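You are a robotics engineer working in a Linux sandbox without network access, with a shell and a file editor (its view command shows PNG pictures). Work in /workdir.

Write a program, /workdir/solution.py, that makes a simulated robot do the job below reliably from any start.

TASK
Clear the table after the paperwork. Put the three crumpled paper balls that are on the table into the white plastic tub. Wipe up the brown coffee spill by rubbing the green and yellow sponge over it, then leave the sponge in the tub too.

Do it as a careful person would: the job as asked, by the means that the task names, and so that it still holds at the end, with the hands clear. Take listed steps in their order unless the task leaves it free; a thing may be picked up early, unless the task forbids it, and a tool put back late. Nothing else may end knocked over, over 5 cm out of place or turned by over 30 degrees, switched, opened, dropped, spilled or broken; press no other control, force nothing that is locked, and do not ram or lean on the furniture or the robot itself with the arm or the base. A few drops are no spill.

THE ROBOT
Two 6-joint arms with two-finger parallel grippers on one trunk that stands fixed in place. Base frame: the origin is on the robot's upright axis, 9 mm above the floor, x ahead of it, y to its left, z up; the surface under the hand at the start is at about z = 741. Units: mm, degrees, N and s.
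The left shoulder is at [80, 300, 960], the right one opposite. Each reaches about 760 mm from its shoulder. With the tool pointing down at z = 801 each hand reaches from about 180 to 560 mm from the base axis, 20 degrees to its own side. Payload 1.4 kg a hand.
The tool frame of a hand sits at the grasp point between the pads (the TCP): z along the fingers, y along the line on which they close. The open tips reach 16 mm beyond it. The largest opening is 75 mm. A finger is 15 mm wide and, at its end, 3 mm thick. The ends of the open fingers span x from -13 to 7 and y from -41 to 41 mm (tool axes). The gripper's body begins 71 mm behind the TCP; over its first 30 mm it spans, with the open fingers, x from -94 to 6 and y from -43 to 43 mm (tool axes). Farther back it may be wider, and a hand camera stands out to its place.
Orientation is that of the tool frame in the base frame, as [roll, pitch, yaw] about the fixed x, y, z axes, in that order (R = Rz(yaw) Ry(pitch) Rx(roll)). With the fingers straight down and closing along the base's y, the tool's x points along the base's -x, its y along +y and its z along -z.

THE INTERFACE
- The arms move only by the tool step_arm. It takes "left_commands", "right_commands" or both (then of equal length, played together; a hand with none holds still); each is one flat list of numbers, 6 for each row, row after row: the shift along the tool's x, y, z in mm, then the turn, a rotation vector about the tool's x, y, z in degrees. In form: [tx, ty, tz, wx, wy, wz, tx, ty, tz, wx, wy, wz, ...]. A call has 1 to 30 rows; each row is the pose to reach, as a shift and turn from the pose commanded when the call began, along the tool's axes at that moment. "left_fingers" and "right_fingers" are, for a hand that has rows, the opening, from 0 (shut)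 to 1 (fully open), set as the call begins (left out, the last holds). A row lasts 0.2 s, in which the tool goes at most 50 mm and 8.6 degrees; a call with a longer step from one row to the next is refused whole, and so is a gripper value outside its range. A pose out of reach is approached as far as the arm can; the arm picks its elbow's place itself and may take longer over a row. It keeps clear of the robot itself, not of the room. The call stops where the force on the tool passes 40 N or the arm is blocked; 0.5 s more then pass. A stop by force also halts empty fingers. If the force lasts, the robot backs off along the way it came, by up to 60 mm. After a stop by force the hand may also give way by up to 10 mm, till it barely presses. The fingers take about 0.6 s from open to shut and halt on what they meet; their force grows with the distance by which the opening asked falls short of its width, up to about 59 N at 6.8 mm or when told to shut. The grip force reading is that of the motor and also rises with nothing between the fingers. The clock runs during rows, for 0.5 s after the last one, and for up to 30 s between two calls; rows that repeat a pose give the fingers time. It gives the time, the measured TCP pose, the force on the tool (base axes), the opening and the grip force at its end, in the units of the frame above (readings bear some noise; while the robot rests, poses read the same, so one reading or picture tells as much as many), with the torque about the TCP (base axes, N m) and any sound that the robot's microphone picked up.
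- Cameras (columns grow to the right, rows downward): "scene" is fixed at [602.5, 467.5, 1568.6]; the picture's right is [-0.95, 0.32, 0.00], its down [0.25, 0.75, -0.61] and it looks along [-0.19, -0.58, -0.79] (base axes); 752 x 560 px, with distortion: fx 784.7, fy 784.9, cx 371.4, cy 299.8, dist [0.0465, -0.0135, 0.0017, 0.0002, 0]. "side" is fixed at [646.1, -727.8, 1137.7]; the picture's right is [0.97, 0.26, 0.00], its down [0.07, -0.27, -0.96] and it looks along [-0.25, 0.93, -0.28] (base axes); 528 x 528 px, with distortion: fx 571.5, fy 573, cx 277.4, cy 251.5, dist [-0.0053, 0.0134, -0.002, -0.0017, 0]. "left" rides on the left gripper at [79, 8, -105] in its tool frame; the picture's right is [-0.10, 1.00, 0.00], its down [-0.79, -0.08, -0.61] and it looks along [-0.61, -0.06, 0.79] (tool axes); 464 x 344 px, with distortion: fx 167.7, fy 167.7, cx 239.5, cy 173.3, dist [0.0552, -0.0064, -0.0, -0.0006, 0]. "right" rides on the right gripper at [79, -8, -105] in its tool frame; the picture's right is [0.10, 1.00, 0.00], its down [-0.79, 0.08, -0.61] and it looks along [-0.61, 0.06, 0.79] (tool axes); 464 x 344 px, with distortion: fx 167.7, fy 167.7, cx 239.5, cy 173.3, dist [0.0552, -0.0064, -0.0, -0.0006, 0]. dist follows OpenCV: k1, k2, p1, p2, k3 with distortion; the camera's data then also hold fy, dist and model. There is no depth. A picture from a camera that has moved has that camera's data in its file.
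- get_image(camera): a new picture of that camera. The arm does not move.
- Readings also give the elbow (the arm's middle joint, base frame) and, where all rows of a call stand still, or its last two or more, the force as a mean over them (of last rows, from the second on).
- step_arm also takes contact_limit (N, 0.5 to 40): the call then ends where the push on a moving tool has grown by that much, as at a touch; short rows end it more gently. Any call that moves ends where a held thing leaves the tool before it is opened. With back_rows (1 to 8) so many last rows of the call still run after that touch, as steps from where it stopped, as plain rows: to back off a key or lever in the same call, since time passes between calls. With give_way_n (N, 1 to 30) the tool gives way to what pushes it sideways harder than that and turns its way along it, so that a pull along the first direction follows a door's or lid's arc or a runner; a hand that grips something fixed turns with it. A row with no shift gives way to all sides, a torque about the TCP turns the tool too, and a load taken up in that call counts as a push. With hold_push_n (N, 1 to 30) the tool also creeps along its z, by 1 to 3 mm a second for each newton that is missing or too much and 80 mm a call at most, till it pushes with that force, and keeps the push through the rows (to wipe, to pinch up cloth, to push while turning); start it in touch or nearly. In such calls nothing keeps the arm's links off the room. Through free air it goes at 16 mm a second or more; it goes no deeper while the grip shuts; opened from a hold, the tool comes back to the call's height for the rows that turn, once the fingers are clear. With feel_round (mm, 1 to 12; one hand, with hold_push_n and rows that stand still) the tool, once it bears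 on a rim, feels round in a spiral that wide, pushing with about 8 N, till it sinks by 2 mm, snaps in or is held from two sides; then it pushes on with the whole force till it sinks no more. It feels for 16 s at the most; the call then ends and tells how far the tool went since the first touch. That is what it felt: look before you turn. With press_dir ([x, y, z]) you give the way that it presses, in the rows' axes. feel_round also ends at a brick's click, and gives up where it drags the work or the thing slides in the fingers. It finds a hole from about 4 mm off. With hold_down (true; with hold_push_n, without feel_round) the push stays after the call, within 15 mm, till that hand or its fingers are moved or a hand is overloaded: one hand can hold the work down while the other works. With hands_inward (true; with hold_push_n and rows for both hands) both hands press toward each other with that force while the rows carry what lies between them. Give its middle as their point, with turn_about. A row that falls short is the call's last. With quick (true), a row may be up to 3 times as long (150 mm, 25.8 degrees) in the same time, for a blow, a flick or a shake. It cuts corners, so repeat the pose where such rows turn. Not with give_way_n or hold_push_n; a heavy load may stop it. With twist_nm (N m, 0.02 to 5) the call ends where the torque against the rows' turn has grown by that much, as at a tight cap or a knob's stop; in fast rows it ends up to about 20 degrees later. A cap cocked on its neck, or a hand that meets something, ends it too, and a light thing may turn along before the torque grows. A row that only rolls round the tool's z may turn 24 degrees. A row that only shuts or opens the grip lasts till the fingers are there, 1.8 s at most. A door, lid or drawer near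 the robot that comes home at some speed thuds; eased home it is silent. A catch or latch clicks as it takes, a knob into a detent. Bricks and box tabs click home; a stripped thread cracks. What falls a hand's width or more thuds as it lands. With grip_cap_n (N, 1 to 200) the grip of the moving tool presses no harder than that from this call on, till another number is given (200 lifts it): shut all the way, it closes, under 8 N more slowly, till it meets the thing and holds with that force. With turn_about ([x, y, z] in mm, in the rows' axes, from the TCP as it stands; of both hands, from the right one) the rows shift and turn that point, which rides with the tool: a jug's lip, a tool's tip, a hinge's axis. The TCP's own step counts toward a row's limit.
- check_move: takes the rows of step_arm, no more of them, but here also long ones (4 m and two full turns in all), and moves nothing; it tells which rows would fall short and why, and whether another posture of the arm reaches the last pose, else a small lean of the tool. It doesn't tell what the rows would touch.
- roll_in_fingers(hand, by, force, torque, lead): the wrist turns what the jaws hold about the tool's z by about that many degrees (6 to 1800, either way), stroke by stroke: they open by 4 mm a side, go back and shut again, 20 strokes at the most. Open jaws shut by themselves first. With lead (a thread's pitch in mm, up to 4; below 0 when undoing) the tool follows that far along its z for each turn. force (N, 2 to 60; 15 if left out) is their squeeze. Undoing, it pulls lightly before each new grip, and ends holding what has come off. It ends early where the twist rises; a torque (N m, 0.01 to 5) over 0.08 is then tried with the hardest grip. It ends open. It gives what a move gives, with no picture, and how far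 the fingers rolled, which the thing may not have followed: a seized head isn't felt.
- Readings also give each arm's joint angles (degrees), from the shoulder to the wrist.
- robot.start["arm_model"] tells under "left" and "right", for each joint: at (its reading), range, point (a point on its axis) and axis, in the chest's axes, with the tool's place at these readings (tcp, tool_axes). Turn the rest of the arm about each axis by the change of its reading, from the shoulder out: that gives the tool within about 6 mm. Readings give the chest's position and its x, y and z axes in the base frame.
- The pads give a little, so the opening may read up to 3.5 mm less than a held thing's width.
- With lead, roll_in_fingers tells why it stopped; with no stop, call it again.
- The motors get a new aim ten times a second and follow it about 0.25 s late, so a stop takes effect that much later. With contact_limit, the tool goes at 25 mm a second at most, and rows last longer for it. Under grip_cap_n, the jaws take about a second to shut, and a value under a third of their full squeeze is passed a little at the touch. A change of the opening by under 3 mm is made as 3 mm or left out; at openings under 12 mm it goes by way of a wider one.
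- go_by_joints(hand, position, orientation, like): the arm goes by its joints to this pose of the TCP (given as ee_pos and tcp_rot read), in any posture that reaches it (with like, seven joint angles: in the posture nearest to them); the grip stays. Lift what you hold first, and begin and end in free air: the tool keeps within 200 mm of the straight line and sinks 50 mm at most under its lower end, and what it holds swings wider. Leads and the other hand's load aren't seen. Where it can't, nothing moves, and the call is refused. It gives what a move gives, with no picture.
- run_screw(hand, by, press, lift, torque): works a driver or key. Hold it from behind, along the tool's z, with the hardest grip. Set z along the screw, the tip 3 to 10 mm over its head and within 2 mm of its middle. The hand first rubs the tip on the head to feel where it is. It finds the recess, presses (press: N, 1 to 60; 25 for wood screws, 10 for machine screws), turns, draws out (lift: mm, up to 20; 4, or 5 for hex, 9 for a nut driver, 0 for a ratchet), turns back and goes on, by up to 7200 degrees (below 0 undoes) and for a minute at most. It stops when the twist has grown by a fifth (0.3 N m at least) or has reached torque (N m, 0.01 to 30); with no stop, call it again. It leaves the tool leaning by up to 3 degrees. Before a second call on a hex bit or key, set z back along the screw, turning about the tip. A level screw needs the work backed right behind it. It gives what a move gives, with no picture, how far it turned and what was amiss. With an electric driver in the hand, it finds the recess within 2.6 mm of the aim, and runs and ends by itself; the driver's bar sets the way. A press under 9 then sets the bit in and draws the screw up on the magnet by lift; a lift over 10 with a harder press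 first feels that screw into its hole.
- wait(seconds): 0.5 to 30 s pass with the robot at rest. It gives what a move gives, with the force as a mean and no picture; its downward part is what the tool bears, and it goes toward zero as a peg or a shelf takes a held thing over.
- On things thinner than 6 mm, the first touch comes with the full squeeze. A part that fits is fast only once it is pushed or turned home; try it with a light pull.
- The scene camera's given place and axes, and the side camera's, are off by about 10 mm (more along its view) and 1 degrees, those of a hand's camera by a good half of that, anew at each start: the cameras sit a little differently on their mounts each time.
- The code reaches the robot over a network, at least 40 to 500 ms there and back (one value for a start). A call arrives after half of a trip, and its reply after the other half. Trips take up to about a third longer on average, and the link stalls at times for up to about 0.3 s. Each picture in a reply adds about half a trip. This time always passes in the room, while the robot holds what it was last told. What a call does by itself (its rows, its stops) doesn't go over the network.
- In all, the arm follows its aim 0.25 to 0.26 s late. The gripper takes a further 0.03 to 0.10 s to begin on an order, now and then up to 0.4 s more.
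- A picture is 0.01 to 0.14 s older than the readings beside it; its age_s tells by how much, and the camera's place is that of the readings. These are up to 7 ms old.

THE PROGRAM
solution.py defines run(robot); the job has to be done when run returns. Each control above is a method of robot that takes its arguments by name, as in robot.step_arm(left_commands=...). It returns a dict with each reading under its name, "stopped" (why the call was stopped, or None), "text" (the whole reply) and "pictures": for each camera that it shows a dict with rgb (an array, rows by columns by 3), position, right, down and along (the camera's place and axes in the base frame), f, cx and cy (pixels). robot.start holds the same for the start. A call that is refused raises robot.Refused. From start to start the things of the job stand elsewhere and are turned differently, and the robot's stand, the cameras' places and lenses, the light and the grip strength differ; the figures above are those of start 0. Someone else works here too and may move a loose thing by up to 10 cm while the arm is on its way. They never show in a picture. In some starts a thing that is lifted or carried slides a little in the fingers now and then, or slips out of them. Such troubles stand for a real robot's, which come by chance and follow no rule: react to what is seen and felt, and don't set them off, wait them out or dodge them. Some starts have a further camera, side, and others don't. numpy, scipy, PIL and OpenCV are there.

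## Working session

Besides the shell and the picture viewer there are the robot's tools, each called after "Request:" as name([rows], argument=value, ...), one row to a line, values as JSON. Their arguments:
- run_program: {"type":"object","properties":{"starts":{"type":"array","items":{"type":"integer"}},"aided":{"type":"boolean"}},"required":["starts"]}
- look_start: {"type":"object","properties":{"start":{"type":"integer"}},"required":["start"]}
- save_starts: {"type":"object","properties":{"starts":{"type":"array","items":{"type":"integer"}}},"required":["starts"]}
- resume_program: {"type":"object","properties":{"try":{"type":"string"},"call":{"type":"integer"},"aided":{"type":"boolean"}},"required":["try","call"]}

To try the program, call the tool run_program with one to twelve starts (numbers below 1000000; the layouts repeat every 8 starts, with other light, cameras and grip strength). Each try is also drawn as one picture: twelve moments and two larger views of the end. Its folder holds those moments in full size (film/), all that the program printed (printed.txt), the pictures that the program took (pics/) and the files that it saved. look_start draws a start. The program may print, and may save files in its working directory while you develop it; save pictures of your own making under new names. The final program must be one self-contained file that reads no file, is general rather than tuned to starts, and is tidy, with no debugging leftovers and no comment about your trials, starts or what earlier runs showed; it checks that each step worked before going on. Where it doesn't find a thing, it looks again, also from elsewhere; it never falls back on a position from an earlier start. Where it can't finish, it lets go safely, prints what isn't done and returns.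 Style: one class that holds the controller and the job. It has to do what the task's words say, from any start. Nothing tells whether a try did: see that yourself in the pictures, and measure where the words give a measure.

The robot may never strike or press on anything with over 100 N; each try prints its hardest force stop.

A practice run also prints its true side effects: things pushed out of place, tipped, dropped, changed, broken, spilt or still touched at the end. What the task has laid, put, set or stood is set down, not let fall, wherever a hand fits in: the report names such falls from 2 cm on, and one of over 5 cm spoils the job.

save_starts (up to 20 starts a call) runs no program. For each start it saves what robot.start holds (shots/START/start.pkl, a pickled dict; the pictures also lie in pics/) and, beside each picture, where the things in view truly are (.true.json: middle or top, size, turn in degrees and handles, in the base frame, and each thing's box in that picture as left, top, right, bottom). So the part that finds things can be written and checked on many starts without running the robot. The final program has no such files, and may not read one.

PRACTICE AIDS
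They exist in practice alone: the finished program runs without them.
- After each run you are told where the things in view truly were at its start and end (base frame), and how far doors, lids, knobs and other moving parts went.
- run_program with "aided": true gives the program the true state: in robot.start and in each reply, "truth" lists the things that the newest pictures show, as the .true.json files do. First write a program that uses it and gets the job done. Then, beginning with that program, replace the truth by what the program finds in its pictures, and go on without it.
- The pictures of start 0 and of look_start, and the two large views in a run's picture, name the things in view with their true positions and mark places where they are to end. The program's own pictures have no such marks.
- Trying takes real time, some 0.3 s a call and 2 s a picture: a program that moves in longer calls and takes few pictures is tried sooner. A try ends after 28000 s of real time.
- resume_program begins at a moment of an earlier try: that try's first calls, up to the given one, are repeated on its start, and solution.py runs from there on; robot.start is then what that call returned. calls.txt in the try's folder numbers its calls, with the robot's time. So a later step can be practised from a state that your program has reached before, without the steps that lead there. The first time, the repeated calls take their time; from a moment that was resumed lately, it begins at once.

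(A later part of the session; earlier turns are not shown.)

```bash
cd /workdir && cat src/1head.py src/2arm.py src/3see.py
```

```text
"""Clears a desk: three paper balls go into the tub, the coffee is wiped up, and the sponge follows.

Lengths are in mm and angles in degrees. Poses are 4 x 4 matrices in the base frame. A "posture" is
[azimuth, shoulder, elbow, wrist pitch, wrist swing, wrist roll] of one arm.
"""
from contextlib import suppress
from types import SimpleNamespace

import cv2
import numpy as np
from scipy import ndimage, optimize
from scipy.spatial.transform import Rotation

HANDS = ("left", "right")
UP = np.array([0.0, 0.0, 1.0])
FINGERS_DOWN = np.diag([-1.0, 1.0, -1.0])

# The robot.
SHOULDER_OFFSET = 20.0
LINKS = np.array([264.0, 252.2, 74.0])
ELBOW_STRAIGHT, LEAST_BEND = 13.74, 7.0
WRIST_TO_TCP = np.array([44.0, 0.0, 166.3])
POSTURE_MIN = np.array([-110.0, -40.0, 21.0, -86.0, -60.0, -114.0])
POSTURE_MAX = np.array([110.0, 114.0, 168.0, 86.0, 60.0, 114.0])
LOOKOUT = np.array([0.0, 5.0, 75.0, 84.0, 0.0, 0.0])
OVERVIEW = np.array([0.0, -15.0, 90.0, 84.0, 0.0, 0.0])
FOLDED = np.array([0.0, -20.0, 115.0, 84.0, 0.0, 0.0])
SURVEY = np.array([[0, 0, 105, 45, 0, 0], [-25, 5, 75, 84, 0, 0], [15, 5, 75, 84, 0, 0], [0, 25, 65, 84, 0, 70],
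                   [0, 30, 55, 80, 0, 0], [0, 25, 65, 84, 0, -70]], float)
FULL_OPENING = 75.0
BASE_PLATE = np.array([[-60.0, -405.0, 835.0], [172.0, 405.0, 895.0]])
# Outline of an open finger as the hand's camera sees it, in tool axes.
FINGER_OUTLINE = np.array([(7, 62, -52), (7, 49.5, -22), (7, 43.5, 0), (7, 40.5, 15), (6, 37.5, 16),
                           (-6, 37.5, 16), (-21, 38, -3), (-38, 39, -26), (-50, 39.5, -33)])

# Edges of a finger (y from its pad) and of the rest of the hand (one half), in tool axes.
FINGER_EDGES = np.array([(7, 0, -60), (7, 0, 16), (7, 3, 16), (7, 6, 0), (7, 12, -22), (7, 26, -60), (-95, 10, -58),
                         (-95, 4, -50), (-60, 8, -39), (-38, 8, -26), (-21, 6, -3), (-6, 3, 16)], float)
BODY_EDGES = np.array([(-94, 0, -62), (-94, 44, -62), (-94, 44, -90), (8, 44, -90), (8, 0, -90), (8, 0, -62),
                       (8, 44, -62), (-24, 20, -100), (-24, 20, -190), (-16, 0, -190), (-16, 5, -106), (72, 8, -106),
                       (78, 23, -100), (100, 23, -116), (100, 0, -116), (88, 0, -136), (88, 23, -136)], float)
FAST, SLOW = 235.0, 90.0
HOVER, STANDOFF = 135.0, 60.0
# How far friction in the joints shifts the tool toward the shoulder as it turns from sinking to rising.
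REVERSAL_DRIFT = 5.0
WIPE_PUSH = 4.0
# How far the sponge's middle passes a stain, across its strokes and along them: with room, and without.
AMPLE_WIPE, TIGHT_WIPE = np.array([-10.0, 28.0]), np.array([-30.0, -4.0])
# Costs of plans: worth taking a thing anew, worth moving the tub aside, and not worth trying.
REGRASP, AWKWARD, HOPELESS = 9.0, 14.0, 60.0

# The things.
DESK_HEIGHT_GUESS = 745.0
TUB_HALF, TUB_CORNER, TUB_HEIGHT, TUB_FLOOR = np.array([135.0, 85.0]), 42.0, 97.0, 4.0
# The middle of each wall at the rim, with the wall's direction.
TUB_WALLS = [(130.0, 0.0, 90.0), (-130.0, 0.0, 90.0), (0.0, 80.0, 0.0), (0.0, -80.0, 0.0)]
TUB_SQUEEZE, TUB_LEAST_WALL = 18.0, 4.0
# How much of the tub's width a hand may take up without wedging in it.
TUB_PASSAGE = 120.0
BALL = SimpleNamespace(count=3, half=np.array([26.0, 26.0, 22.0]), corner=26.0, squeeze=16.0, release=60.0)
SPONGE = SimpleNamespace(count=1, half=np.array([45.0, 30.0, 15.0]), corner=8.0, squeeze=14.0, release=FULL_OPENING)
BALL_PATCH = 2600.0
HELD_WIDTHS = (10.0, 66.0)
# Log-odds of a paper ball from its roundness, squareness of edges, roughness, tint and brightness, and a constant.
BALL_TRAIT_WEIGHTS = np.array([15.2, -10.2, 3.0, -22.0, 2.7, 2.7])
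WORK_AREA = np.array([[110.0, -850.0], [900.0, 850.0]])
CLUTTER_CELL, CLUTTER_HEIGHT = 4.0, 48.0


def turn(axis, degrees):
    """Rotation matrices about the axis "x", "y" or "z"."""
    angle = np.radians(degrees)
    k = "xyz".index(axis)
    i, j = (k + 1) % 3, (k + 2) % 3
    matrix = np.zeros(np.shape(angle) + (3, 3))
    matrix[..., k, k] = 1
    matrix[..., i, i] = matrix[..., j, j] = np.cos(angle)
    matrix[..., j, i] = np.sin(angle)
    matrix[..., i, j] = -np.sin(angle)
    return matrix


def frame(position, axes=np.eye(3)):
    pose = np.zeros(np.broadcast_shapes(np.shape(position)[:-1], axes.shape[:-2]) + (4, 4))
    pose[..., :3, :3], pose[..., :3, 3], pose[..., 3, 3] = axes, position, 1
    return pose


def nudge(step):
    """The pose that a shift and a rotation vector stand for."""
    return frame(step[..., :3], Rotation.from_rotvec(step[..., 3:], degrees=True).as_matrix())


def step_between(a, b):
    """Shift and rotation vector from pose a to pose b, in the axes of a."""
    change = np.linalg.inv(a) @ b
    return np.concatenate([change[..., :3, 3], Rotation.from_matrix(change[..., :3, :3]).as_rotvec(degrees=True)], -1)


def shifted(pose, shift):
    return frame(pose[..., :3, 3] + shift, pose[..., :3, :3])


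def apart(a, b):
    return length(a[:3, 3] - b[:3, 3])


def yaw_of(pose):
    return np.degrees(np.arctan2(-pose[0, 1], pose[1, 1]))


def carry(pose, points):
    """Points that are given in the axes of a pose, or of many poses."""
    return points @ np.swapaxes(pose[..., :3, :3], -1, -2) + pose[..., None, :3, 3]


def within(pose, points):
    """Points of the base frame in the axes of a pose."""
    return (points - pose[:3, 3]) @ pose[:3, :3]


def length(vectors):
    return np.linalg.norm(vectors, axis=-1)


def unit(vectors):
    return vectors / (length(vectors)[..., None] + 1e-9)


def blur(image, sigma):
    return cv2.GaussianBlur(np.asarray(image, np.float32), (0, 0), sigma)


def combinations(*ranges):
    return np.stack(np.meshgrid(*ranges, indexing="ij"), -1).reshape(-1, len(ranges)).astype(float)


def around(point, reach):
    """The square area round a point."""
    return point[:2] + np.array([[-reach], [reach]])


def shortfall(value, wanted, scale):
    """A cost that grows as a value falls short of what is wanted."""
    return (np.maximum(wanted - value, 0) / scale) ** 2


def level_grid(low, high, z, cell):
    """Points of a level plane, indexed by x and then y."""
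    x, y = np.meshgrid(np.arange(low[0], high[0], cell), np.arange(low[1], high[1], cell), indexing="ij")
    return np.stack([x, y, np.full(x.shape, z)], -1)


def outside_box(points, half, corner):
    """Signed distance from the outline of a rounded rectangle about the origin."""
    x, y = np.abs(points[..., 0]) - half[0] + corner, np.abs(points[..., 1]) - half[1] + corner
    return np.hypot(np.maximum(x, 0), np.maximum(y, 0)) + np.minimum(np.maximum(x, y), 0) - corner


def outside_block(beside, above):
    """Signed distance from an upright block, given those from its outline and from its top."""
    return np.hypot(np.maximum(beside, 0), np.maximum(above, 0)) + np.minimum(np.maximum(beside, above), 0)


def trace(corners, spacing):
    """Evenly spaced points along a chain of corners, and the chain's direction at each."""
    run = np.r_[0, np.cumsum(length(np.diff(corners, axis=0)))]
    stops = np.arange(spacing / 2, run[-1] - 0.1, spacing)
    here, ahead = (np.stack([np.interp(at, run, c) for c in corners.T], -1) for at in (stops, stops + 0.1))
    return here, unit(ahead - here)


def box_outline(half, corner, spacing):
    """Points and directions round a level rounded rectangle, counter-clockwise."""
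    spokes = turn("z", np.add.outer([0, 90, 180, 270], np.linspace(0.1, 89.9, 10)).ravel())[:, :, 0]
    corners = np.sign(spokes) * np.r_[half - corner, 0] + corner * spokes
    return trace(np.r_[corners, corners[:1]], spacing)


RIM, RIM_RUN = box_outline(TUB_HALF, TUB_CORNER, 8.0)


class DeskClearer:
    """Controls both arms, finds the things with the cameras and does the job."""

    def __init__(self, robot):
        self.robot = robot
        self.reading = robot.start
        pictures = robot.start["pictures"]
        self.fixed_cameras = [name for name in pictures if name not in HANDS]
        self.error = {name: np.zeros(6) for name in pictures}
        self.white = {name: np.array([-0.1, -0.03, 0.13]) for name in pictures}
        self.shoulder = {hand: self.shoulder_of(robot.start, hand) for hand in HANDS}
        self.aim = {hand: self.read_pose(hand) for hand in HANDS}
        self.told_mount = {hand: np.linalg.inv(self.aim[hand]) @ self.told_pose(pictures[hand]) for hand in HANDS}
        self.mount = dict(self.told_mount)
        self.desk = DESK_HEIGHT_GUESS
        self.tub = self.tub_home = self.clutter = self.held = None
        self.spill = np.empty((0, 3))
        self.searches, self.dropped, self.tub_shows = 0, False, True
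        self.loose, self.stowed, self.failed_grasps = [], [], []

    # ------------------------------------------------------------------ kinematics

    @staticmethod
    def shoulder_of(start, hand):
        """The point of the arm's upright first axis that is level with its second."""
        first, second = start["arm_model"][hand]["point"][:2]
        return np.array(start["chest position"]) + [first[0], first[1], second[2]]

    def wrist_of(self, hand, poses):
        """The wrist's place from the shoulder, the arm's azimuth, and the tool's pitch, swing and roll."""
        wrist = poses[..., :3, 3] - poses[..., :3, :3] @ WRIST_TO_TCP - self.shoulder[hand]
        azimuth = np.degrees(np.arctan2(wrist[..., 1], wrist[..., 0]))
        m = turn("z", -azimuth) @ poses[..., :3, :3] @ FINGERS_DOWN
        angles = [np.arctan2(m[..., 0, 2], m[..., 2, 2]), -np.arcsin(np.clip(m[..., 1, 2], -1, 1)),
                  np.arctan2(m[..., 1, 0], m[..., 1, 1])]
        return wrist, azimuth, np.degrees(np.stack(angles, -1))

    @staticmethod
    def tool_axes(azimuth, pitch, swing, roll):
        return turn("z", azimuth) @ turn("y", pitch) @ turn("x", swing) @ turn("z", roll) @ FINGERS_DOWN

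    def posture_of(self, hand, poses):
        """Inverse kinematics; a pose beyond reach gives an elbow that is just outside its limits."""
        wrist, azimuth, angles = self.wrist_of(hand, poses)
        pitch, swing, roll = np.moveaxis(angles, -1, 0)
        upper, fore, last = LINKS
        out = length(wrist[..., :2]) - SHOULDER_OFFSET + last * np.sin(np.radians(pitch))
        up = wrist[..., 2] + last * np.cos(np.radians(pitch))
        stretch = (out ** 2 + up ** 2 - upper ** 2 - fore ** 2) / (2 * upper * fore)
        bend = np.arccos(np.clip(stretch, -1, np.cos(np.radians(LEAST_BEND))))
        shoulder = np.degrees(np.arctan2(out, up) - np.arctan2(fore * np.sin(bend), upper + fore * np.cos(bend)))
        elbow = np.degrees(bend) + ELBOW_STRAIGHT
        return np.stack([azimuth, shoulder, elbow, 180 + pitch - shoulder - elbow, swing, roll], -1)

    def link_ends(self, hand, postures):
        """Shoulder, elbow, end of the forearm and wrist."""
        slopes = np.radians(np.cumsum(postures[..., 1:4], -1) - [0, ELBOW_STRAIGHT, 0])
        links = LINKS[:, None] * np.stack([np.sin(slopes), 0 * slopes, np.cos(slopes)], -1)
        ends = np.cumsum(np.concatenate([0 * links[..., :1, :], links], -2), -2) + [SHOULDER_OFFSET, 0, 0]
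        return carry(frame(self.shoulder[hand], turn("z", postures[..., 0])), ends)

    def pose_of(self, hand, postures):
        axes = self.tool_axes(postures[..., 0], postures[..., 1:4].sum(-1) - 180, postures[..., 4], postures[..., 5])
        return frame(self.link_ends(hand, postures)[..., 3, :] + axes @ WRIST_TO_TCP, axes)

    def corrected(self, hand, poses, error):
        """Poses with a shift and an error in the wrist's pitch, swing and roll added."""
        _, azimuth, angles = self.wrist_of(hand, poses)
        return frame(poses[..., :3, 3] + error[:3], self.tool_axes(azimuth, *np.moveaxis(angles + error[3:], -1, 0)))

    def posture_for(self, hand, poses):
        """The postures that truly bring the tool to these poses."""
        return self.posture_of(hand, self.corrected(hand, poses, -self.error[hand]))

    def true_pose(self, hand, postures):
        return self.corrected(hand, self.pose_of(hand, postures), self.error[hand])

    def read_pose(self, hand):
        axes = Rotation.from_euler("xyz", self.reading[hand + "_tcp_rot"], degrees=True).as_matrix()
        return frame(self.reading[hand + "_ee_pos"], axes)

    def tool(self, hand):
        """Where the tool truly is now."""
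        return self.corrected(hand, self.read_pose(hand), self.error[hand])

    def opening(self, hand):
        return self.reading[hand + "_grip_width"]

    def azimuth(self, hand, point):
        x, y = point[:2] - self.shoulder[hand][:2]
        return np.degrees(np.arctan2(y, x))

    def arm_solids(self, hand, posture, opening, own_camera):
        """Corners of convex solids that enclose an arm; for its own camera only the gripper, and tightly."""
        tool = self.true_pose(hand, posture)
        if own_camera:
            finger = np.array([(9, -2, 18), (9, 5, 18), (-8, -2, 18), (9, 29, -60), (9, -2, -60), (-66, -2, -60)])
            fingers = [(finger + [0, opening / 2, 0]) * [1, side, 1] for side in (-1, 1)]
            return [carry(tool, solid) for solid in fingers + [combinations([-95, 9], [-66, 66], [-50, -130])]]
        parts = [combinations([-12, 15], [-52, 52], [24, -50]), combinations([-102, 15], [-72, 72], [-25, -90]),
                 combinations([-85, -5], [-40, 40], [-90, -200]), combinations([0, 110], [-28, 28], [-95, -140])]
        ends = self.link_ends(hand, posture)
        cube = combinations(*[[-1, 1]] * 3) @ turn("z", posture[0]).T
        links = [np.r_[ends[i] + size * cube, ends[i + 1] + size * cube] for i, size in enumerate((42, 58, 62))]
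        return [carry(tool, part) for part in parts] + links

    # ------------------------------------------------------------------ cameras

    def look(self, *cameras):
        """New views from these cameras."""
        return [self.make_view(name, self.robot.get_image(camera=name)["pictures"][name]) for name in cameras]

    def make_view(self, name, picture):
        postures = {hand: self.posture_of(hand, self.read_pose(hand)) for hand in HANDS}
        openings = {hand: self.opening(hand) for hand in HANDS}
        view = SimpleNamespace(name=name, picture=picture, told=self.told_pose(picture), postures=postures,
                               openings=openings, log=np.log(blur(picture["rgb"], 0.7) + 6))
        self.place_view(view)
        return view

    @staticmethod
    def told_pose(picture):
        axes = np.array([picture["right"], picture["down"], picture["along"]], float).T
        return frame(picture["position"], Rotation.from_matrix(axes).as_matrix())

    def camera_pose(self, view, error):
        """Where the camera truly is if its readings are off by this error."""
        if view.name not in HANDS:
            return view.told @ nudge(error)
        tool = view.told @ np.linalg.inv(self.told_mount[view.name])
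        return self.corrected(view.name, tool, error) @ self.mount[view.name]

    def place_view(self, view):
        """Gives a view its calibrated pose and marks the pixels that the robot does not cover."""
        view.pose = self.camera_pose(view, self.error[view.name])
        solids = [combinations(*BASE_PLATE.T)]
        for hand in HANDS:
            solids += self.arm_solids(hand, view.postures[hand], view.openings[hand], hand == view.name)
        if self.held:
            box = combinations(*np.outer(self.held.kind.half + 4, [-1, 1]))
            solids.append(carry(self.tool(self.held.hand) @ self.held.grip, box))
        view.free = 1 - self.silhouette(view, solids)

    def silhouette(self, view, solids):
        mask = np.zeros(view.log.shape[:2], np.float32)
        for corners in solids:
            points = np.linspace(corners[:, None], corners[None], 5).reshape(-1, 3)
            pixels = self.project(view, points)
            pixels = pixels[pixels[:, 0] > -9000]
            if len(pixels) > 2:
                cv2.fillConvexPoly(mask, cv2.convexHull(np.round(pixels).astype(np.int32)), 1)
        return mask

    @staticmethod
    def project(view, points, pose=None):
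        """Pixels of points; those far outside the field of view get a large negative value."""
        picture = view.picture
        local = carry(np.linalg.inv(view.pose if pose is None else pose), points)
        depth = np.maximum(local[..., 2], 1e-3)
        x, y = local[..., 0] / depth, local[..., 1] / depth
        k1, k2, p1, p2, k3 = picture.get("dist", np.zeros(5))
        r2 = x * x + y * y
        radial = 1 + r2 * (k1 + r2 * (k2 + r2 * k3))
        u = picture["f"] * (x * radial + 2 * p1 * x * y + p2 * (r2 + 2 * x * x)) + picture["cx"]
        v = picture.get("fy", picture["f"]) * (y * radial + p1 * (r2 + 2 * y * y) + 2 * p2 * x * y) + picture["cy"]
        field = 1.5 * (np.hypot(*view.log.shape[:2]) / 2 / picture["f"]) ** 2 + 0.5
        return np.where((r2 < field)[..., None], np.stack([u, v], -1), -1e4)

    @staticmethod
    def sample(image, pixels):
        return ndimage.map_coordinates(image, [pixels[..., 1], pixels[..., 0]], order=1)

    def open_desk(self, view):
        """Mask of the pixels that neither the robot nor the tub covers."""
        shell = np.r_[RIM[::4] * 1.03, RIM[::4] * [0.9, 0.84, 0] - TUB_HEIGHT * UP]
        return view.free * (1 - self.silhouette(view, [carry(self.tub, shell)]))

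    def open_tub(self, view):
        """Mask of the pixels that show the inside of the tub."""
        return view.free * self.silhouette(view, [carry(self.tub, RIM[::2] * [0.93, 0.89, 1])])

    def overlay(self, views, images, grid):
        """The weighted mean of what the views show at points on the desk, and where any shows something."""
        total, weights = 0, 1e-9
        for view, image in zip(views, images):
            pixels = self.project(view, grid)
            weight = (self.sample(self.open_desk(view), pixels) > 0.99) * self.worth(view, grid)
            total, weights = total + weight * self.sample(image, pixels), weights + weight
        return (total / weights).astype(np.float32), weights > 1e-6

    @staticmethod
    def worth(view, points):
        """How well a view places points on a level plane: pixels per mm, less for a slanting look."""
        ray = view.pose[:3, 3] - points
        return view.picture["f"] * np.maximum(ray[..., 2], 1) / length(ray) ** 2

    def find_edges(self, view, image, points, runs, pose, reach, least):
        """For each point of an outline, the steepest fall of the image from its left to its right."""
        pixels = self.project(view, points, pose)
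        along = unit(self.project(view, points + runs, pose) - pixels)
        normals = np.stack([-along[:, 1], along[:, 0]], -1)
        line = pixels[:, None] + np.arange(-reach, reach + 0.1, 0.25)[:, None] * normals[:, None]
        fall = self.sample(image, line - normals[:, None]) - self.sample(image, line + normals[:, None])
        best = line[np.arange(len(line)), fall.argmax(1)]
        return SimpleNamespace(pixels=best, normals=normals, found=fall.max(1) > least, line=line)

    def edge_misses(self, view, edges, points, pose):
        misses = ((self.project(view, points, pose) - edges.pixels) * edges.normals).sum(-1)
        return np.clip(misses[edges.found], -60, 60)

    @staticmethod
    def solve(misses, guess, spread):
        """Robust least squares for unknowns that are expected near zero, with this spread."""
        def residuals(x):
            miss = misses(x)
            return np.r_[x / spread, np.sign(miss) * np.sqrt(np.log1p(miss * miss))]
        return optimize.least_squares(residuals, guess, x_scale=spread, ftol=1e-5, max_nfev=40).x

    # ------------------------------------------------------------------ calibration

    def calibrate_mount(self, hand, views):
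        """Places the camera on its hand by the outline of the open fingers, which all views share."""
        darkness = -np.mean([view.log[..., 0] for view in views], 0)
        chains = (trace(FINGER_OUTLINE, 3.0), trace(FINGER_OUTLINE[::-1] * [1, -1, 1], 3.0))
        points, runs = (np.concatenate(part) for part in zip(*chains))
        view, told = views[0], self.told_mount[hand]
        error = np.zeros(6)
        for reach in (20, 10, 5, 3):
            edges = self.find_edges(view, darkness, points, runs, told @ nudge(error), reach, 0.08)
            error = self.solve(lambda x: self.edge_misses(view, edges, points, told @ nudge(x)) / (0.4 * reach),
                               error, np.array([4, 4, 8, 0.3, 0.3, 0.3]))
        if (np.abs(self.edge_misses(view, edges, points, told @ nudge(error))) < 1.5).sum() > 0.5 * len(points):
            self.mount[hand] = told @ nudge(error)

    def rim_edges(self, view, tub, pose, reach):
        edges = self.find_edges(view, np.exp(view.log[..., 2] / 2), carry(tub, RIM), RIM_RUN @ tub[:3, :3].T,
                                pose, reach, 0.7)
        edges.visible = self.sample(view.free, edges.line).min(1) > 0.99
        edges.found &= edges.visible
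        return edges

    def lock_on_rim(self, view):
        """The rim's edges in a view whose pose is only roughly known, or None."""
        rim = carry(self.tub, RIM)
        outward = np.cross(RIM_RUN @ self.tub[:3, :3].T, UP)
        ray = self.tub[:3, 3] - view.pose[:3, 3]
        across = unit(np.cross(ray, UP))
        slide = np.arange(-66, 67, 6) / length(ray)
        turns = combinations(slide, slide, np.radians(np.arange(-9, 10, 3)))
        turns = Rotation.from_rotvec(turns @ [across, np.cross(unit(ray), across), unit(ray)]).as_matrix()
        poses = frame(view.pose[:3, 3], turns @ view.pose[:3, :3])
        inner, outer = (self.project(view, rim + side * outward, poses) for side in (-6, 8))
        shown = np.minimum(self.sample(view.free, inner), self.sample(view.free, outer)) > 0.99
        contrast = self.sample(view.log[..., 2], inner) - self.sample(view.log[..., 2], outer)
        pose = poses[(np.clip(contrast, -0.3, 0.6) * shown).sum(1).argmax()]
        error = np.zeros(6)
        for reach in (8, 5, 3, 2):
            edges = self.rim_edges(view, self.tub, pose @ nudge(error), reach)
            error = self.solve(lambda x: self.edge_misses(view, edges, rim, pose @ nudge(x)) / (0.3 * reach),
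                               error, np.array([15, 15, 20, 3, 3, 3.0]))
        fitting = (np.abs(self.edge_misses(view, edges, rim, pose @ nudge(error))) < 1.2).sum()
        return edges if fitting > max(0.4 * len(rim), 0.65 * edges.visible.sum()) else None

    def calibrate(self, views):
        """Finds the desk's height and the errors of all cameras and hands from the rim of the tub.

        Returns the names of the cameras whose views agree with the result.
        """
        names = sorted({view.name for view in views})
        spread = [[40, 40, 15, 5]] + [[3, 3, 3, 3, 2, 4] if n in HANDS else [8, 8, 22, 1, 1, 1] for n in names]
        spread = np.concatenate(spread).astype(float)
        rough = self.tub

        def unpack(x):
            return shifted(rough @ frame(np.zeros(3), turn("z", x[3])), x[:3]), dict(zip(names, x[4:].reshape(-1, 6)))

        def misses(x):
            tub, errors = unpack(x)
            return [self.edge_misses(view, edges, carry(tub, RIM), self.camera_pose(view, errors[view.name]))
                    for view, edges in sightings]

        for view in views:
            self.place_view(view)
        sightings = [(view, edges) for view in views if (edges := self.lock_on_rim(view))]
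        if not sightings:
            return set()
        x = np.zeros(len(spread))
        for scale in (20.0, 4.0, 2.0, 2.0):
            x = self.solve(lambda x: np.concatenate(misses(x)) / scale, x, spread)
            self.tub, errors = unpack(x)
            self.error.update(errors)
            for view in views:
                self.place_view(view)
            if scale < 5:
                sightings = [(view, self.rim_edges(view, self.tub, view.pose, 4)) for view in views]
        self.desk = self.tub[2, 3] - TUB_HEIGHT
        agreeing = [view for view, miss in zip(views, misses(x)) if (np.abs(miss) < 1.5).sum() > 0.4 * len(RIM)]
        for name in {view.name for view in agreeing}:
            self.white[name] = np.mean([self.rim_colour(view) for view in agreeing if view.name == name], 0)
        return {view.name for view in agreeing}

    def rim_colour(self, view):
        """Logarithmic colour cast of a view, taken from the white of the tub."""
        pixels = self.project(view, carry(self.tub, np.concatenate([RIM * size for size in (0.96, 0.8, 0.5)])))
        pixels = pixels[self.sample(view.free, pixels) > 0.99]
        colours = np.stack([self.sample(view.log[..., c], pixels) for c in range(3)], -1)
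        colours = colours[colours.max(1) <= max(np.log(245), np.percentile(colours.max(1), 15))]
        return np.median(colours - colours.mean(1, keepdims=True), 0)

    # ------------------------------------------------------------------ finding things

    def colours(self, view):
        """Logarithmic red, green and blue without the camera's colour cast."""
        return np.moveaxis(view.log - self.white[view.name].astype(np.float32), -1, 0)

    def search_tub(self, view, area, yaws, sizes):
        """The likeliest pose of the tub's rim within an area, and how much of its outline shows there."""
        cell = 4.0
        grid = level_grid(area[0] - 160, area[1] + 160, self.desk + TUB_HEIGHT, cell)
        pixels = self.project(view, grid)
        shown = ndimage.binary_erosion(self.sample(view.free, pixels) > 0.99, iterations=2)
        shown &= unit(view.pose[:3, 3] - grid)[..., 2] > 0.25
        slopes = np.stack(np.gradient(blur(self.sample(view.log[..., 2], pixels), 1.0)), -1)
        slopes *= (shown / np.hypot(length(slopes), 0.1))[..., None]
        middles = grid[40:-40, 40:-40]
        reachable = self.at_hand(middles)
        best = SimpleNamespace(score=-1.0)
        for yaw, size in combinations(yaws, sizes):
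            axes, kernel = turn("z", yaw), np.zeros((81, 81, 2), np.float32)
            spots = np.round(size * RIM @ axes.T / cell).astype(int) + 40
            np.add.at(kernel, (spots[:, 0], spots[:, 1]), np.cross(UP, RIM_RUN @ axes.T)[:, :2] / len(RIM))
            score = cv2.matchTemplate(slopes, kernel, cv2.TM_CCORR) * reachable
            peak = np.unravel_index(score.argmax(), score.shape)
            if score[peak] > best.score:
                best = SimpleNamespace(score=score[peak], pose=frame(middles[peak], axes))
        return best

    def spot_tub(self, views):
        """Of what each uncalibrated view takes for the tub, that which the others bear out best."""
        finds = [self.search_tub(view, WORK_AREA, np.arange(0, 180, 3), [0.95, 1, 1.05]) for view in views]
        return max(finds, key=lambda a: a.score + sum(b.score ** 2 for b in finds if apart(a.pose, b.pose) < 80))

    def fit_tub(self, view, rough, least_share):
        """The tub's pose near a rough one, or None unless a calibrated view shows this share of its rim there."""
        def misses(x):
            return self.edge_misses(view, edges, carry(rough @ nudge(x), RIM), view.pose)

        x = np.zeros(6)
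        for reach in (14, 8, 5, 3):
            edges = self.rim_edges(view, rough @ nudge(x), view.pose, reach)
            x = self.solve(lambda x: misses(x) / (0.5 * reach), x, np.array([8, 8, 5, 0.7, 0.7, 2]))
        runs = RIM_RUN[edges.found][np.abs(misses(x)) < 2, :2]
        pinned = np.linalg.eigvalsh(runs.T @ runs)[0] > 6
        if pinned and len(runs) > max(0.8 * edges.visible.sum(), least_share * len(RIM)):
            return rough @ nudge(x * [1, 1, 0, 0, 0, 1])
        return None

    def track_tub(self, views):
        """Updates the tub's pose; of the views that show it well, the first has the last word.

        A leap is taken for someone else's doing, so the place where the tub belongs moves with it.
        """
        before, self.tub_shows = self.tub, False
        for view in reversed(views):
            tub = self.fit_tub(view, self.tub, 0.35)
            if tub is None:
                yaws = yaw_of(self.tub) + np.arange(-36, 37, 3)
                tub = self.fit_tub(view, self.search_tub(view, around(self.tub[:3, 3], 130), yaws, [1]).pose, 0.5)
            if tub is not None:
                self.tub, self.tub_shows = tub, True
        if apart(before, self.tub) > 35:
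            self.tub_home = self.tub @ np.linalg.inv(before) @ self.tub_home
```

```bash
cd /workdir && cat src/4find.py src/5plan.py
```

```text
    def facing_pixels(self, view, middles, offsets):
        """Pixels of points round each middle, given as offsets in the plane that faces the camera."""
        rays = unit(middles - view.pose[:3, 3])
        across = unit(np.cross(rays, UP))
        down = np.cross(rays, across) * (0.86 + 0.14 * np.abs(rays[:, 2:]))
        return self.project(view, middles[:, None] + offsets @ np.stack([across, down], 1))

    def roundness(self, view, middles, pale, rough, mask):
        """How much of a ball's outline shows round each middle: paler or rougher within than without."""
        spokes = turn("z", np.arange(0, 360, 22.5))[:, :2, 0]
        rings = np.multiply.outer([6, 13, 19, 30, 36], spokes)
        pixels = self.facing_pixels(view, middles, rings.reshape(-1, 2)).reshape(-1, *rings.shape)
        pale, rough, mask = (np.moveaxis(self.sample(image, pixels), 1, 0) for image in (pale, rough, mask))
        shown = mask.min(0) > 0.99
        weights = shown / np.maximum(shown.sum(1, keepdims=True), 0.6 * len(spokes))
        contrast = np.maximum(((pale[:2].mean(0) - pale[3:].mean(0)) * weights).sum(1, keepdims=True), 0.8)
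        paler = ((pale[1:3].min(0) + pale[2]) / 2 - pale[3:].max(0)) / (0.7 * contrast)
        rougher = (rough[1:3].min(0) - rough[3:].mean(0)) / 1.3
        return (np.clip(np.maximum(paler, rougher), -0.5, 1) * weights).sum(1)

    def ball_sightings(self, view, area):
        """Round things that a view shows on the desk, each with the log-odds of its being a paper ball."""
        red, green, blue = self.colours(view)
        tint = np.hypot(blur(blue - red, 0.8), 1.5 * blur(green - (red + blue) / 2, 0.8))
        rough = np.log(blur(np.abs(blue - blur(blue, 1.5)), 1.0) + 0.005)
        mask = self.open_desk(view)
        grid = level_grid(*area, self.desk + BALL.half[2], 4.0)
        pixels = self.project(view, grid)
        tried = (self.sample(mask, pixels) > 0.99) & (self.sample(tint, pixels) < 0.35) & self.at_hand(grid)
        tried &= unit(view.pose[:3, 3] - grid)[..., 2] > 0.2
        if not tried.any():
            return []
        score = np.zeros(tried.shape)
        score[tried] = self.roundness(view, grid[tried], blue - 1.5 * np.clip(tint, 0.08, 0.5), rough, mask)
        score = blur(score, 0.7)
        offsets = combinations(*[np.arange(-33, 34, 1.5)] * 2)
        radius = length(offsets).reshape(45, 45)
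        sightings = []
        for peak in zip(*np.nonzero((score == ndimage.maximum_filter(score, 17)) & (score > 0.3))):
            off_ray = length(np.cross(grid - grid[peak], unit(grid[peak] - view.pose[:3, 3])))
            weights = np.maximum(score - 0.75 * score[peak], 0) * (off_ray < 16)
            middle = np.tensordot(weights, grid) / weights.sum()
            patch = self.facing_pixels(view, middle[None], offsets).reshape(45, 45, 2)
            shade = blur(self.sample(blue, patch), 0.6)
            slope = np.stack(np.gradient(shade), -1) @ [1, 1j]
            edges = slope[radius < 28]
            traits = [score[peak], np.abs((np.abs(edges) * np.exp(4j * np.angle(edges))).sum()) / np.abs(edges).sum(),
                      np.log(np.percentile(np.abs(slope[radius < 14]), 25) + 0.002),
                      np.percentile(self.sample(tint, patch[radius < 20]), 70),
                      min(shade[radius < 14].mean() - np.median(green), 0.6), 1]
            whole = self.sample(mask, patch[radius < 30]).min() > 0.99
            sightings.append(SimpleNamespace(view=view, middle=middle, odds=BALL_TRAIT_WEIGHTS @ traits, whole=whole))
        return sightings

    def at_hand(self, points):
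        """Which points are not far beyond the reach of the arms."""
        return np.min([length(points[..., :2] - self.shoulder[hand][:2]) for hand in HANDS], 0) < 830

    def find_balls(self, views, area):
        """The paper balls that lie on the desk within an area, the surest first.

        Known ones need less proof, and only a view that shows a thing whole can speak against it.
        """
        sightings = [sighting for view in views for sighting in self.ball_sightings(view, area)]
        if not sightings:
            return []
        middles = np.array([s.middle for s in sightings])
        sights = middles - [s.view.pose[:3, 3] for s in sightings]
        rays = unit(sights)
        odds = np.array([s.odds for s in sightings])
        for known in self.lying(BALL):
            odds += min(known.votes, 5) * (length(np.cross(middles - known.pose[:3, 3], rays)) < 25)
        votes = np.clip(odds, [-4 * s.whole for s in sightings], 8) * [self.worth(s.view, s.middle) for s in sightings]
        pulls = (np.eye(3) - rays[:, None] * rays[..., None]) * (130 / length(sights))[:, None, None] ** 4
        balls, left = [], np.ones(len(sightings), bool)
        for seed in np.argsort(-votes):
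            same = left & (length(np.cross(middles - middles[seed], rays)) < 30)
            if left[seed] and votes[same].sum() > 0.6:
                sure = same & (votes > 0)
                shift = np.linalg.solve(pulls[sure].sum(0) + np.diag(UP) / 9,
                                        np.einsum("nij,nj->i", pulls[sure], middles[sure] - middles[seed]))
                balls.append(SimpleNamespace(kind=BALL, pose=frame(middles[seed] + shift), votes=votes[same].sum()))
                left &= ~same
        return sorted(balls, key=lambda ball: -ball.votes)

    def find_sponge(self, views, area):
        """The sponge, from the outline of its green side, or None."""
        images = [np.clip(np.minimum(g - r + 0.05, g - b) / 0.2, 0, 1) for r, g, b in map(self.colours, views)]
        grid = level_grid(area[0] - 80, area[1] + 80, self.desk + 2 * SPONGE.half[2] - 3, 3.0)
        colour, shown = self.overlay(views, images, grid)
        blobs = (blur(colour, 6) - blur(colour, 16)) * self.at_hand(grid)
        peaks = (blobs == ndimage.maximum_filter(blobs, 25)) & (blobs > 0.15)
        best = (0.55, None)
        for middle in grid[peaks]:
            near = shown & (length(grid - middle) < 110)
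            points, evidence = grid[near], colour[near]

            def outside(x):
                return outside_box((points - middle - [x[0], x[1], 0]) @ turn("z", x[2]), SPONGE.half, SPONGE.corner)

            def misfit(x):
                return (evidence - 0.5) @ np.tanh(outside(x) / 3)

            x = min(combinations([-15, 0, 15], [-15, 0, 15], range(0, 180, 15)), key=misfit)
            x = optimize.minimize(misfit, x, method="BFGS", options={"gtol": 0.1}).x
            inner, outer = outside(x) < -3, np.abs(outside(x) - 16) < 8
            score = evidence[inner].sum() / max(inner.sum(), 300) - 2 * evidence[outer].sum() / max(outer.sum(), 1)
            if score > best[0]:
                pose = frame(np.r_[middle[:2] + x[:2], self.desk + SPONGE.half[2]], turn("z", x[2]))
                best = (score, SimpleNamespace(kind=SPONGE, pose=pose))
        return best[1]

    def close_look(self, view, thing):
        """The pose in which a view from close by shows a thing, or None; for a ball it tells nothing along its ray."""
        middle = thing.pose[:3, 3]
        if thing.kind is SPONGE:
            sponge = self.find_sponge([view], around(middle, 40))
            twist = sponge and (yaw_of(sponge.pose) - yaw_of(thing.pose) + 90) % 180 - 90
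            return sponge and frame(sponge.pose[:3, 3], turn("z", yaw_of(thing.pose) + twist))
        sightings = self.ball_sightings(view, around(middle, 70))
        rays = [unit(sighting.middle - view.pose[:3, 3]) for sighting in sightings if sighting.odds > -3]
        offsets = [np.cross(ray, np.cross(ray, middle - view.pose[:3, 3])) for ray in rays]
        return shifted(thing.pose, min(offsets, key=length) * [1, 1, 0.6]) if offsets else None

    def came_along(self, before, after):
        """Whether the tub, and whether something at the fingertips, keeps its place in the view of a rising hand."""
        def unmoved(region, least_share):
            slopes = [np.array(np.gradient(blur(view.log[..., 2], 4)))[:, region].ravel() for view in (before, after)]
            return region.mean() > least_share and unit(slopes[0]) @ unit(slopes[1]) > 0.65

        free = cv2.erode(before.free * after.free, None, iterations=10)
        tool = self.true_pose(after.name, after.postures[after.name])
        tips = self.silhouette(after, [carry(tool, combinations([-20, 40], [-45, 45], [0, 45]))])
        return unmoved(free > self.open_desk(before), 0.12), unmoved(free * tips > 0, 0)

    def sponge_in_tub(self, view):
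        """Whether a view shows the sponge's green or yellow inside the tub."""
        red, green, blue = self.colours(view)
        coloured = (green - (red + blue) / 2 > 0.15) * self.open_tub(view)
        grid = level_grid(*around(self.tub[:3, 3], 200), self.desk + 45, 3.0)
        return self.sample(coloured, self.project(view, grid)).sum() * 9 > 1500

    def balls_in_tub(self, view):
        """How many balls a view shows in the tub, which is smooth where they are crumpled."""
        grid = level_grid(*around(self.tub[:3, 3], 150), self.desk + TUB_FLOOR + BALL.half[2], 2.0)
        pixels = self.project(view, grid)
        shade = np.sqrt(view.picture["rgb"].mean(-1) + 6)
        rough = self.sample(blur(np.abs(blur(shade, 0.7) - blur(shade, 1.5)), 1.0), pixels)
        shown = self.sample(cv2.erode(self.open_tub(view), None, iterations=3), pixels) > 0.99
        shown &= outside_box(within(self.tub, grid), TUB_HALF, TUB_CORNER) < -10
        if not shown.any():
            return 0
        crumpled = blur(shown & (rough > 0.012 + 2 * np.percentile(rough[shown], 30)), 3) > 0.5
        crumpled = ndimage.binary_opening(ndimage.binary_fill_holes(crumpled), iterations=8)
        return round(4 * unit(view.pose[:3, 3] - grid[crumpled])[:, 2].sum() / BALL_PATCH)

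    def coffee_colour(self, view):
        """How much each pixel has the colour of coffee, from 0 to 1."""
        red, green, blue = self.colours(view)
        return np.clip(np.minimum((red - green - 0.2) / 0.35, (green - blue - 0.15) / 0.3), 0, 1)

    def find_spill(self, views):
        """The points of the desk that the clearest coffee-coloured patch covers."""
        grid = level_grid(*WORK_AREA, self.desk, 3.0)
        colour, _ = self.overlay(views, map(self.coffee_colour, views), grid)
        blobs = (blur(colour, 5) - blur(colour, 20)) * self.at_hand(grid)
        peak = np.unravel_index(blobs.argmax(), blobs.shape)
        patches, _ = ndimage.label(blur(colour, 1) > 0.5 * blur(colour, 5)[peak])
        return grid[(patches == patches[peak]) & (patches > 0) & (blobs[peak] > 0.25)]

    def coffee_left(self, views):
        """The points at and near the spill that are browner and darker than the wood round them, or do not show."""
        stains = []
        for view in views:
            red, green, _ = self.colours(view)
            size = int(45 * view.picture["f"] / length(view.pose[:3, 3] - self.spill.mean(0)))
            browner, darker = (image - blur(ndimage.grey_opening(blur(image, 2), size), 2)
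                               for image in (blur(red - green, 0.8), -green))
            streak = np.clip(np.minimum((browner - 0.05) / 0.16, (darker - 0.05) / 0.25), 0, 1)
            stains.append(np.maximum(streak, self.coffee_colour(view)))
        grid = level_grid(*around(self.spill.mean(0), 150), self.desk, 3.0)
        stain, shown = self.overlay(views, stains, grid)
        off_spill = length(grid[..., None, :] - self.spill[::3]).min(-1)
        return grid[np.where(shown, (blur(stain, 0.7) > 0.25) & (off_spill < 25), off_spill < 3)]

    def map_clutter(self, views):
        """Maps the distance from whatever is neither bare wood nor a thing of the job."""
        grid = level_grid(*WORK_AREA, self.desk + 10, CLUTTER_CELL)
        images = [(blur(r - b, 1.5) > 0.17) * 1.0 for r, _, b in map(self.colours, views)]
        wood, _ = self.overlay(views, images, grid)
        known = (self.gap_to_things(grid) < 14) | (outside_box(within(self.tub, grid), TUB_HALF, TUB_CORNER) < 20)
        clutter = ndimage.binary_opening((blur(wood, 1) < 0.4) & ~known)
        self.clutter = CLUTTER_CELL * (ndimage.distance_transform_edt(~clutter)
                                       - ndimage.distance_transform_edt(clutter))

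    # ------------------------------------------------------------------ planning

    @staticmethod
    def hand_points(opening):
        """Points that cover the outside of a hand, in tool axes."""
        finger, body = (np.r_[edges, trace(edges, 16.0)[0]] for edges in (FINGER_EDGES, BODY_EDGES))
        half = np.r_[finger + [0, opening / 2, 0], body]
        return np.r_[half, half * [1, -1, 1]]

    @staticmethod
    def load_points(load):
        """Points that cover the lower outside of a held thing, in tool axes."""
        if load.kind is BALL:
            return load.grip[:3, 3] + BALL.half[2] * unit(combinations(*[[-1, 0, 1]] * 3))
        return carry(load.grip, box_outline(SPONGE.half[:2], SPONGE.corner, 12.0)[0] - SPONGE.half[2] * UP)

    def gap_to_furniture(self, points):
        """Distance from the walls of the tub and from the robot's own base plate."""
        local = within(self.tub, points)
        beside, above = outside_box(local, TUB_HALF, TUB_CORNER), local[..., 2]
        wall = outside_block(np.maximum(beside, 0.14 * np.minimum(above, 0) - 8 - beside), above)
        middle, half = BASE_PLATE.mean(0), np.ptp(BASE_PLATE, axis=0) / 2
        return np.minimum(wall, outside_block(outside_box(points - middle, half, 0), points[..., 2] - BASE_PLATE[1, 2]))

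    def gap_to_things(self, points, but=None):
        """Distance from the balls and the sponge; those in the tub may be nudged a little."""
        placed = [(thing.kind, thing.pose, 0) for thing in self.loose if thing is not but]
        placed += [(thing.kind, self.tub @ thing.pose, 10) for thing in self.stowed]
        gap = np.full(points.shape[:-1], 1e3)
        for kind, pose, play in placed:
            local = within(pose, points)
            beside = outside_box(local, kind.half, kind.corner)
            gap = np.minimum(gap, outside_block(beside + play, local[..., 2] - kind.half[2]))
        return gap

    def gap_to_clutter(self, points):
        cells = np.moveaxis((points[..., :2] - WORK_AREA[0]) / CLUTTER_CELL, -1, 0)
        beside = ndimage.map_coordinates(self.clutter, cells, order=0, mode="nearest")
        return outside_block(beside, points[..., 2] - self.desk - CLUTTER_HEIGHT)

    def room_on_desk(self, spots):
        """How far spots on the desk are from everything but the tub."""
        return np.min([self.gap_to_clutter(spots), self.gap_to_things(spots), spots[:, 0] - BASE_PLATE[1, 0] - 50,
                       length(spots[:, None] - self.spill[::5]).min(1, initial=1e3)], 0)

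    def span_in_tub(self, points):
        """How much of the tub's width each set of points takes up."""
        local = within(self.tub, points)
        inside = (local[..., 2] < 6) & (outside_box(local, TUB_HALF, TUB_CORNER) < 0)
        return local[..., 1].max(-1, initial=0, where=inside) - local[..., 1].min(-1, initial=0, where=inside)

    def risk(self, points, but=None):
        """A cost for each set of points that grows as it nears anything."""
        furniture = self.gap_to_furniture(points).min(-1)
        return (shortfall(furniture, 24, 10) + shortfall(furniture, 8, 3)
                + shortfall(TUB_PASSAGE, self.span_in_tub(points), 4)
                + shortfall(points[..., 2].min(-1) - self.desk, 7, 3)
                + shortfall(self.gap_to_things(points, but).min(-1), 12, 7)
                + shortfall(np.maximum(self.gap_to_clutter(points).min(-1), -8), 18, 9))

    @staticmethod
    def way_in(poses):
        """The poses through which the tool comes down to these: the last stretch is square to the closing line."""
        closing = poses[..., :3, 1]
        near = shifted(poses, STANDOFF * unit(UP - closing[..., 2:] * closing))
        return shifted(near, (HOVER - STANDOFF) * UP), near, poses

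    def strain(self, hand, poses):
        """A cost for each pose that grows toward the limits of the arm, and is infinite beyond them."""
        postures = self.posture_for(hand, poses)
        room = np.minimum(postures - POSTURE_MIN, POSTURE_MAX - postures)
        cost = shortfall(room, [5, 5, 25, 8, 45, 90], [5, 5, 14, 6, 40, 90]).sum(-1)
        return np.where(room.min(-1) < 0, np.inf, cost)

    def best_visit(self, hand, poses, costs, opening, but=None):
        """The pose to come down to that has the least cost, strain and risk."""
        poses = poses.reshape(-1, 4, 4)
        costs = costs.ravel() + np.max([self.strain(hand, stage) for stage in self.way_in(poses)[::2]], 0)
        points = self.hand_points(opening)
        order = np.argsort(costs)
        best = SimpleNamespace(hand=hand, pose=None, cost=np.inf)
        for batch in np.split(order, range(200, len(order), 200)):
            if costs[batch[0]] >= min(best.cost, HOPELESS):
                break
            _, near, goal = self.way_in(poses[batch])
            totals = costs[batch] + self.risk(np.concatenate([carry(near, points), carry(goal, points)], 1), but)
            if totals.min() < best.cost:
                best = SimpleNamespace(hand=hand, pose=goal[totals.argmin()], cost=totals.min())
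        return best

    @staticmethod
    def attitudes(headings, tilts, leans):
        """Tool axes, and their costs, for fingers that tilt forward and a closing line that leans off the level."""
        heading, tilt, lean = combinations(headings, tilts, leans).T
        axes = turn("z", heading) @ turn("x", lean) @ turn("y", -tilt) @ FINGERS_DOWN
        return axes, (tilt / 45) ** 2 + (lean / 22) ** 2

    @staticmethod
    def as_load(hand, tool, thing):
        """A thing as it is held once the fingers have centred it and squared it between them."""
        grip = np.linalg.inv(tool) @ thing.pose
        pitch = np.degrees(np.arctan2(grip[0, 2], grip[2, 2]))
        return SimpleNamespace(kind=thing.kind, hand=hand, grip=frame(grip[:3, 3] * [1, 0, 1], turn("y", pitch)))

    def plan_grasp(self, hand, thing, purpose):
        """The best grasp of a thing, counting the cost of what it is to be held for.

        Tilted fingers reach past the middle of a ball, which would else be squeezed away from them.
        """
        middle = thing.pose[:3, 3]
        if thing.kind is BALL:
            headings = self.azimuth(hand, middle) + np.arange(-110, 111, 10)
            families = [self.attitudes(headings, np.r_[-20:50:5, 50:71:2], range(-32, 33, 8))]
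            rise, beyond = combinations([3, 8, 13, 18, 23], [12, 8, 4, 0]).T[..., None]
            extra = ((rise - 3) / 7) ** 2 + ((beyond - 12) / 3) ** 2
        else:
            headings = yaw_of(thing.pose) + np.array([0, 180])
            families = [self.attitudes(headings, [tilt], range(-15, 16, 5)) for tilt in range(-40, 51, 10)]
            families = [(axes, costs + (axes[:, 2, 1] / 0.15) ** 2) for axes, costs in families]
            rise, beyond = combinations([10, 13, 16], [14, 2, -10]).T[..., None]
            extra = ((rise - 10) / 3) ** 2 + ((beyond - 2) / 9) ** 2
        plans = []
        for axes, costs in families:
            rising = unit(UP - axes[:, 2:, 1] * axes[:, :, 1])
            places = middle + rise[..., None] * rising + beyond[..., None] * axes[:, :, 2] * [1, 1, 0]
            plan = self.best_visit(hand, frame(places, axes), costs + extra, FULL_OPENING, thing)
            plan.total = plan.cost
            if plan.cost < HOPELESS:
                plan.total += purpose(self.as_load(hand, plan.pose, thing))
            plans.append(plan)
        return min(plans, key=lambda plan: (plan.cost >= HOPELESS, plan.total))

    def plan_setting_down(self, load, spots, costs):
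        """The best pose from which a held thing rests on one of these spots."""
        headings = self.azimuth(load.hand, spots.mean(0)) + np.arange(-105, 106, 15)
        axes, awkward = self.attitudes(headings, range(-40, 61, 5), [-20, 0, 20] if load.kind is BALL else [-8, 0, 8])
        if load.kind is SPONGE:
            slant = np.degrees(np.arccos(np.clip((axes @ load.grip[:3, 2])[:, 2], -1, 1)))
            axes, awkward = axes[slant < 22], (slant[slant < 22] / 10) ** 2
        shape = (self.load_points(load) - load.grip[:3, 3]) @ np.swapaxes(axes, 1, 2)
        middles = spots[:, None] + (1 - shape[..., 2].min(1))[:, None] * UP
        points = middles[:, :, None] + shape if load.kind is SPONGE else middles[:, :1, None] + shape[0]
        crowding = (shortfall(self.gap_to_furniture(points).min(-1), 12, 7)
                    + shortfall(self.gap_to_things(points).min(-1), 8 if load.kind is BALL else 20, 8))
        poses = frame(middles - axes @ load.grip[:3, 3], axes)
        return self.best_visit(load.hand, poses, costs[:, None] + awkward + crowding, load.kind.release)

    def plan_stowing(self, load):
        """Where to set a thing down in the tub; the balls are packed into the near end to leave room for the sponge."""
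        spots = combinations(np.arange(-88, 89, 11), np.arange(-30, 31, 15), [TUB_FLOOR - TUB_HEIGHT])
        costs = np.zeros(len(spots))
        if load.kind is BALL:
            near_end = np.sign(within(self.tub, self.nearest_shoulder(self.tub[:3, 3]))[0])
            berth = [38 * near_end, 30] if self.stowed else [82 * near_end, 0]
            costs = np.hypot(spots[:, 0] - berth[0], np.abs(spots[:, 1]) - berth[1]) / 9
        return self.plan_setting_down(load, carry(self.tub, spots), np.minimum(costs, 5) - 1)

    def hands_by_nearness(self, point):
        return sorted(HANDS, key=lambda hand: length(self.shoulder[hand] - point))

    def nearest_shoulder(self, point):
        return self.shoulder[self.hands_by_nearness(point)[0]]

    def plan_relay(self, load, target):
        """Where to set a thing down on the desk so that the hand nearest to a target can take it well."""
        taker = self.nearest_shoulder(target)
        spots = level_grid(*WORK_AREA, self.desk, 20.0).reshape(-1, 3)
        room = np.minimum(self.room_on_desk(spots), outside_box(within(self.tub, spots), TUB_HALF, TUB_CORNER) - 20)
        costs = (shortfall(room, 80, 20) + shortfall(-length((spots - taker)[:, :2]), -350, 110)
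                 + shortfall(-length((spots - self.shoulder[load.hand])[:, :2]), -400, 100))
        best = np.argsort(costs)[:40]
        return self.plan_setting_down(load, spots[best], costs[best])

    def plan_tub_shift(self, things):
        """A free place in which the tub hinders the grasping of these things much less, or None."""
        def cost(place):
            self.tub = place
            grasps = [[self.plan_grasp(hand, thing, lambda load: 0).cost for hand in HANDS] for thing in things]
            self.tub = here
            return np.min(grasps, 1, initial=2 * HOPELESS).sum() + apart(place, here) / 40 + 4 * (place is not here)

        def room(place):
            return self.room_on_desk(carry(place, RIM * [0.88, 0.84, 0] - TUB_HEIGHT * UP)).min()

        here = self.tub
        places = [shifted(here, way * turn("z", yaw)[:, 0]) for way, yaw in combinations([45, 80], range(0, 360, 30))]
        best = min([here] + [place for place in places if room(place) > -12], key=cost)
        return None if best is here else best

    def plan_tub_grip(self, place):
        """The best hand, and its pose in the tub's axes, for sliding the tub to a place."""
        grips = np.concatenate([frame([x, y, -6], self.attitudes([yaw, yaw + 180], range(0, 41, 10), [0])[0])
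                                for x, y, yaw in TUB_WALLS])
        body = self.hand_points(FULL_OPENING)
        stages = [stage for tub in (self.tub, place) for stage in self.way_in(tub @ grips)[::2]]
        risks = sum(self.risk(carry(stage, body[body[:, 2] < -45])) for stage in stages)
        costs = np.array([risks + sum(self.strain(hand, stage) for stage in stages) for hand in HANDS])
        hand, grip = np.unravel_index(costs.argmin(), costs.shape)
        return SimpleNamespace(hand=HANDS[hand], grip=grips[grip], cost=costs.min())

    def plan_wiping(self, load, stain):
        """Poses that rub the flat of the held sponge to and fro over a stain, in overlapping lanes."""
        points = np.r_[self.hand_points(SPONGE.half[1] * 2), self.load_points(load) + 8 * load.grip[:3, 2]]
        best = SimpleNamespace(cost=np.inf)
        for tightness, yaw in combinations([0, 0.4, 0.7, 1], range(0, 360, 10)):
            if best.cost < 4 * tightness:
                break
            local = stain @ turn("z", yaw)
            middle = (local.min(0) + local.max(0)) / 2 + SPONGE.half[2] * UP
            margins = AMPLE_WIPE + tightness * (TIGHT_WIPE - AMPLE_WIPE)
            span, stroke = np.maximum(np.ptp(local[:, :2], axis=0) / 2 + margins, [5, 20])
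            corners = combinations(np.linspace(-span, span, int(2 * span / 35) + 2), [-stroke, stroke, -stroke], [0])
            poses = frame((middle + corners) @ turn("z", -yaw), turn("z", yaw)) @ np.linalg.inv(load.grip)
            costs = self.strain(load.hand, shifted(poses, -15 * UP)) + self.risk(carry(poses, points)) + 4 * tightness
            if costs.max() < best.cost:
                best = SimpleNamespace(cost=costs.max(), poses=poses)
        return best

    def viewpoint(self, hand, point, aside=0.0):
        """The posture in which the hand points steeply at a point, or beside it, from well above everything."""
        axes, slant = self.attitudes([self.azimuth(hand, point)], np.arange(-20, 60, 4), [0])
        heights = np.arange(185.0, 350.0, 40.0)[:, None]
        spot = np.r_[point[:2], self.desk] + aside * axes[0, :, 1]
        poses = frame(spot + heights[..., None] * axes[:, :, 2] / axes[:, 2:, 2], axes)
        costs = 6 * slant + heights / 100 + self.strain(hand, poses)
        return self.posture_for(hand, poses.reshape(-1, 4, 4)[costs.argmin()])

    def stowing_cost(self, load):
        return min(self.plan_stowing(load).cost, REGRASP)

    def wiping_cost(self, load):
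        return min(self.plan_wiping(load, self.spill).cost, REGRASP) + 0.3 * self.stowing_cost(load)
```

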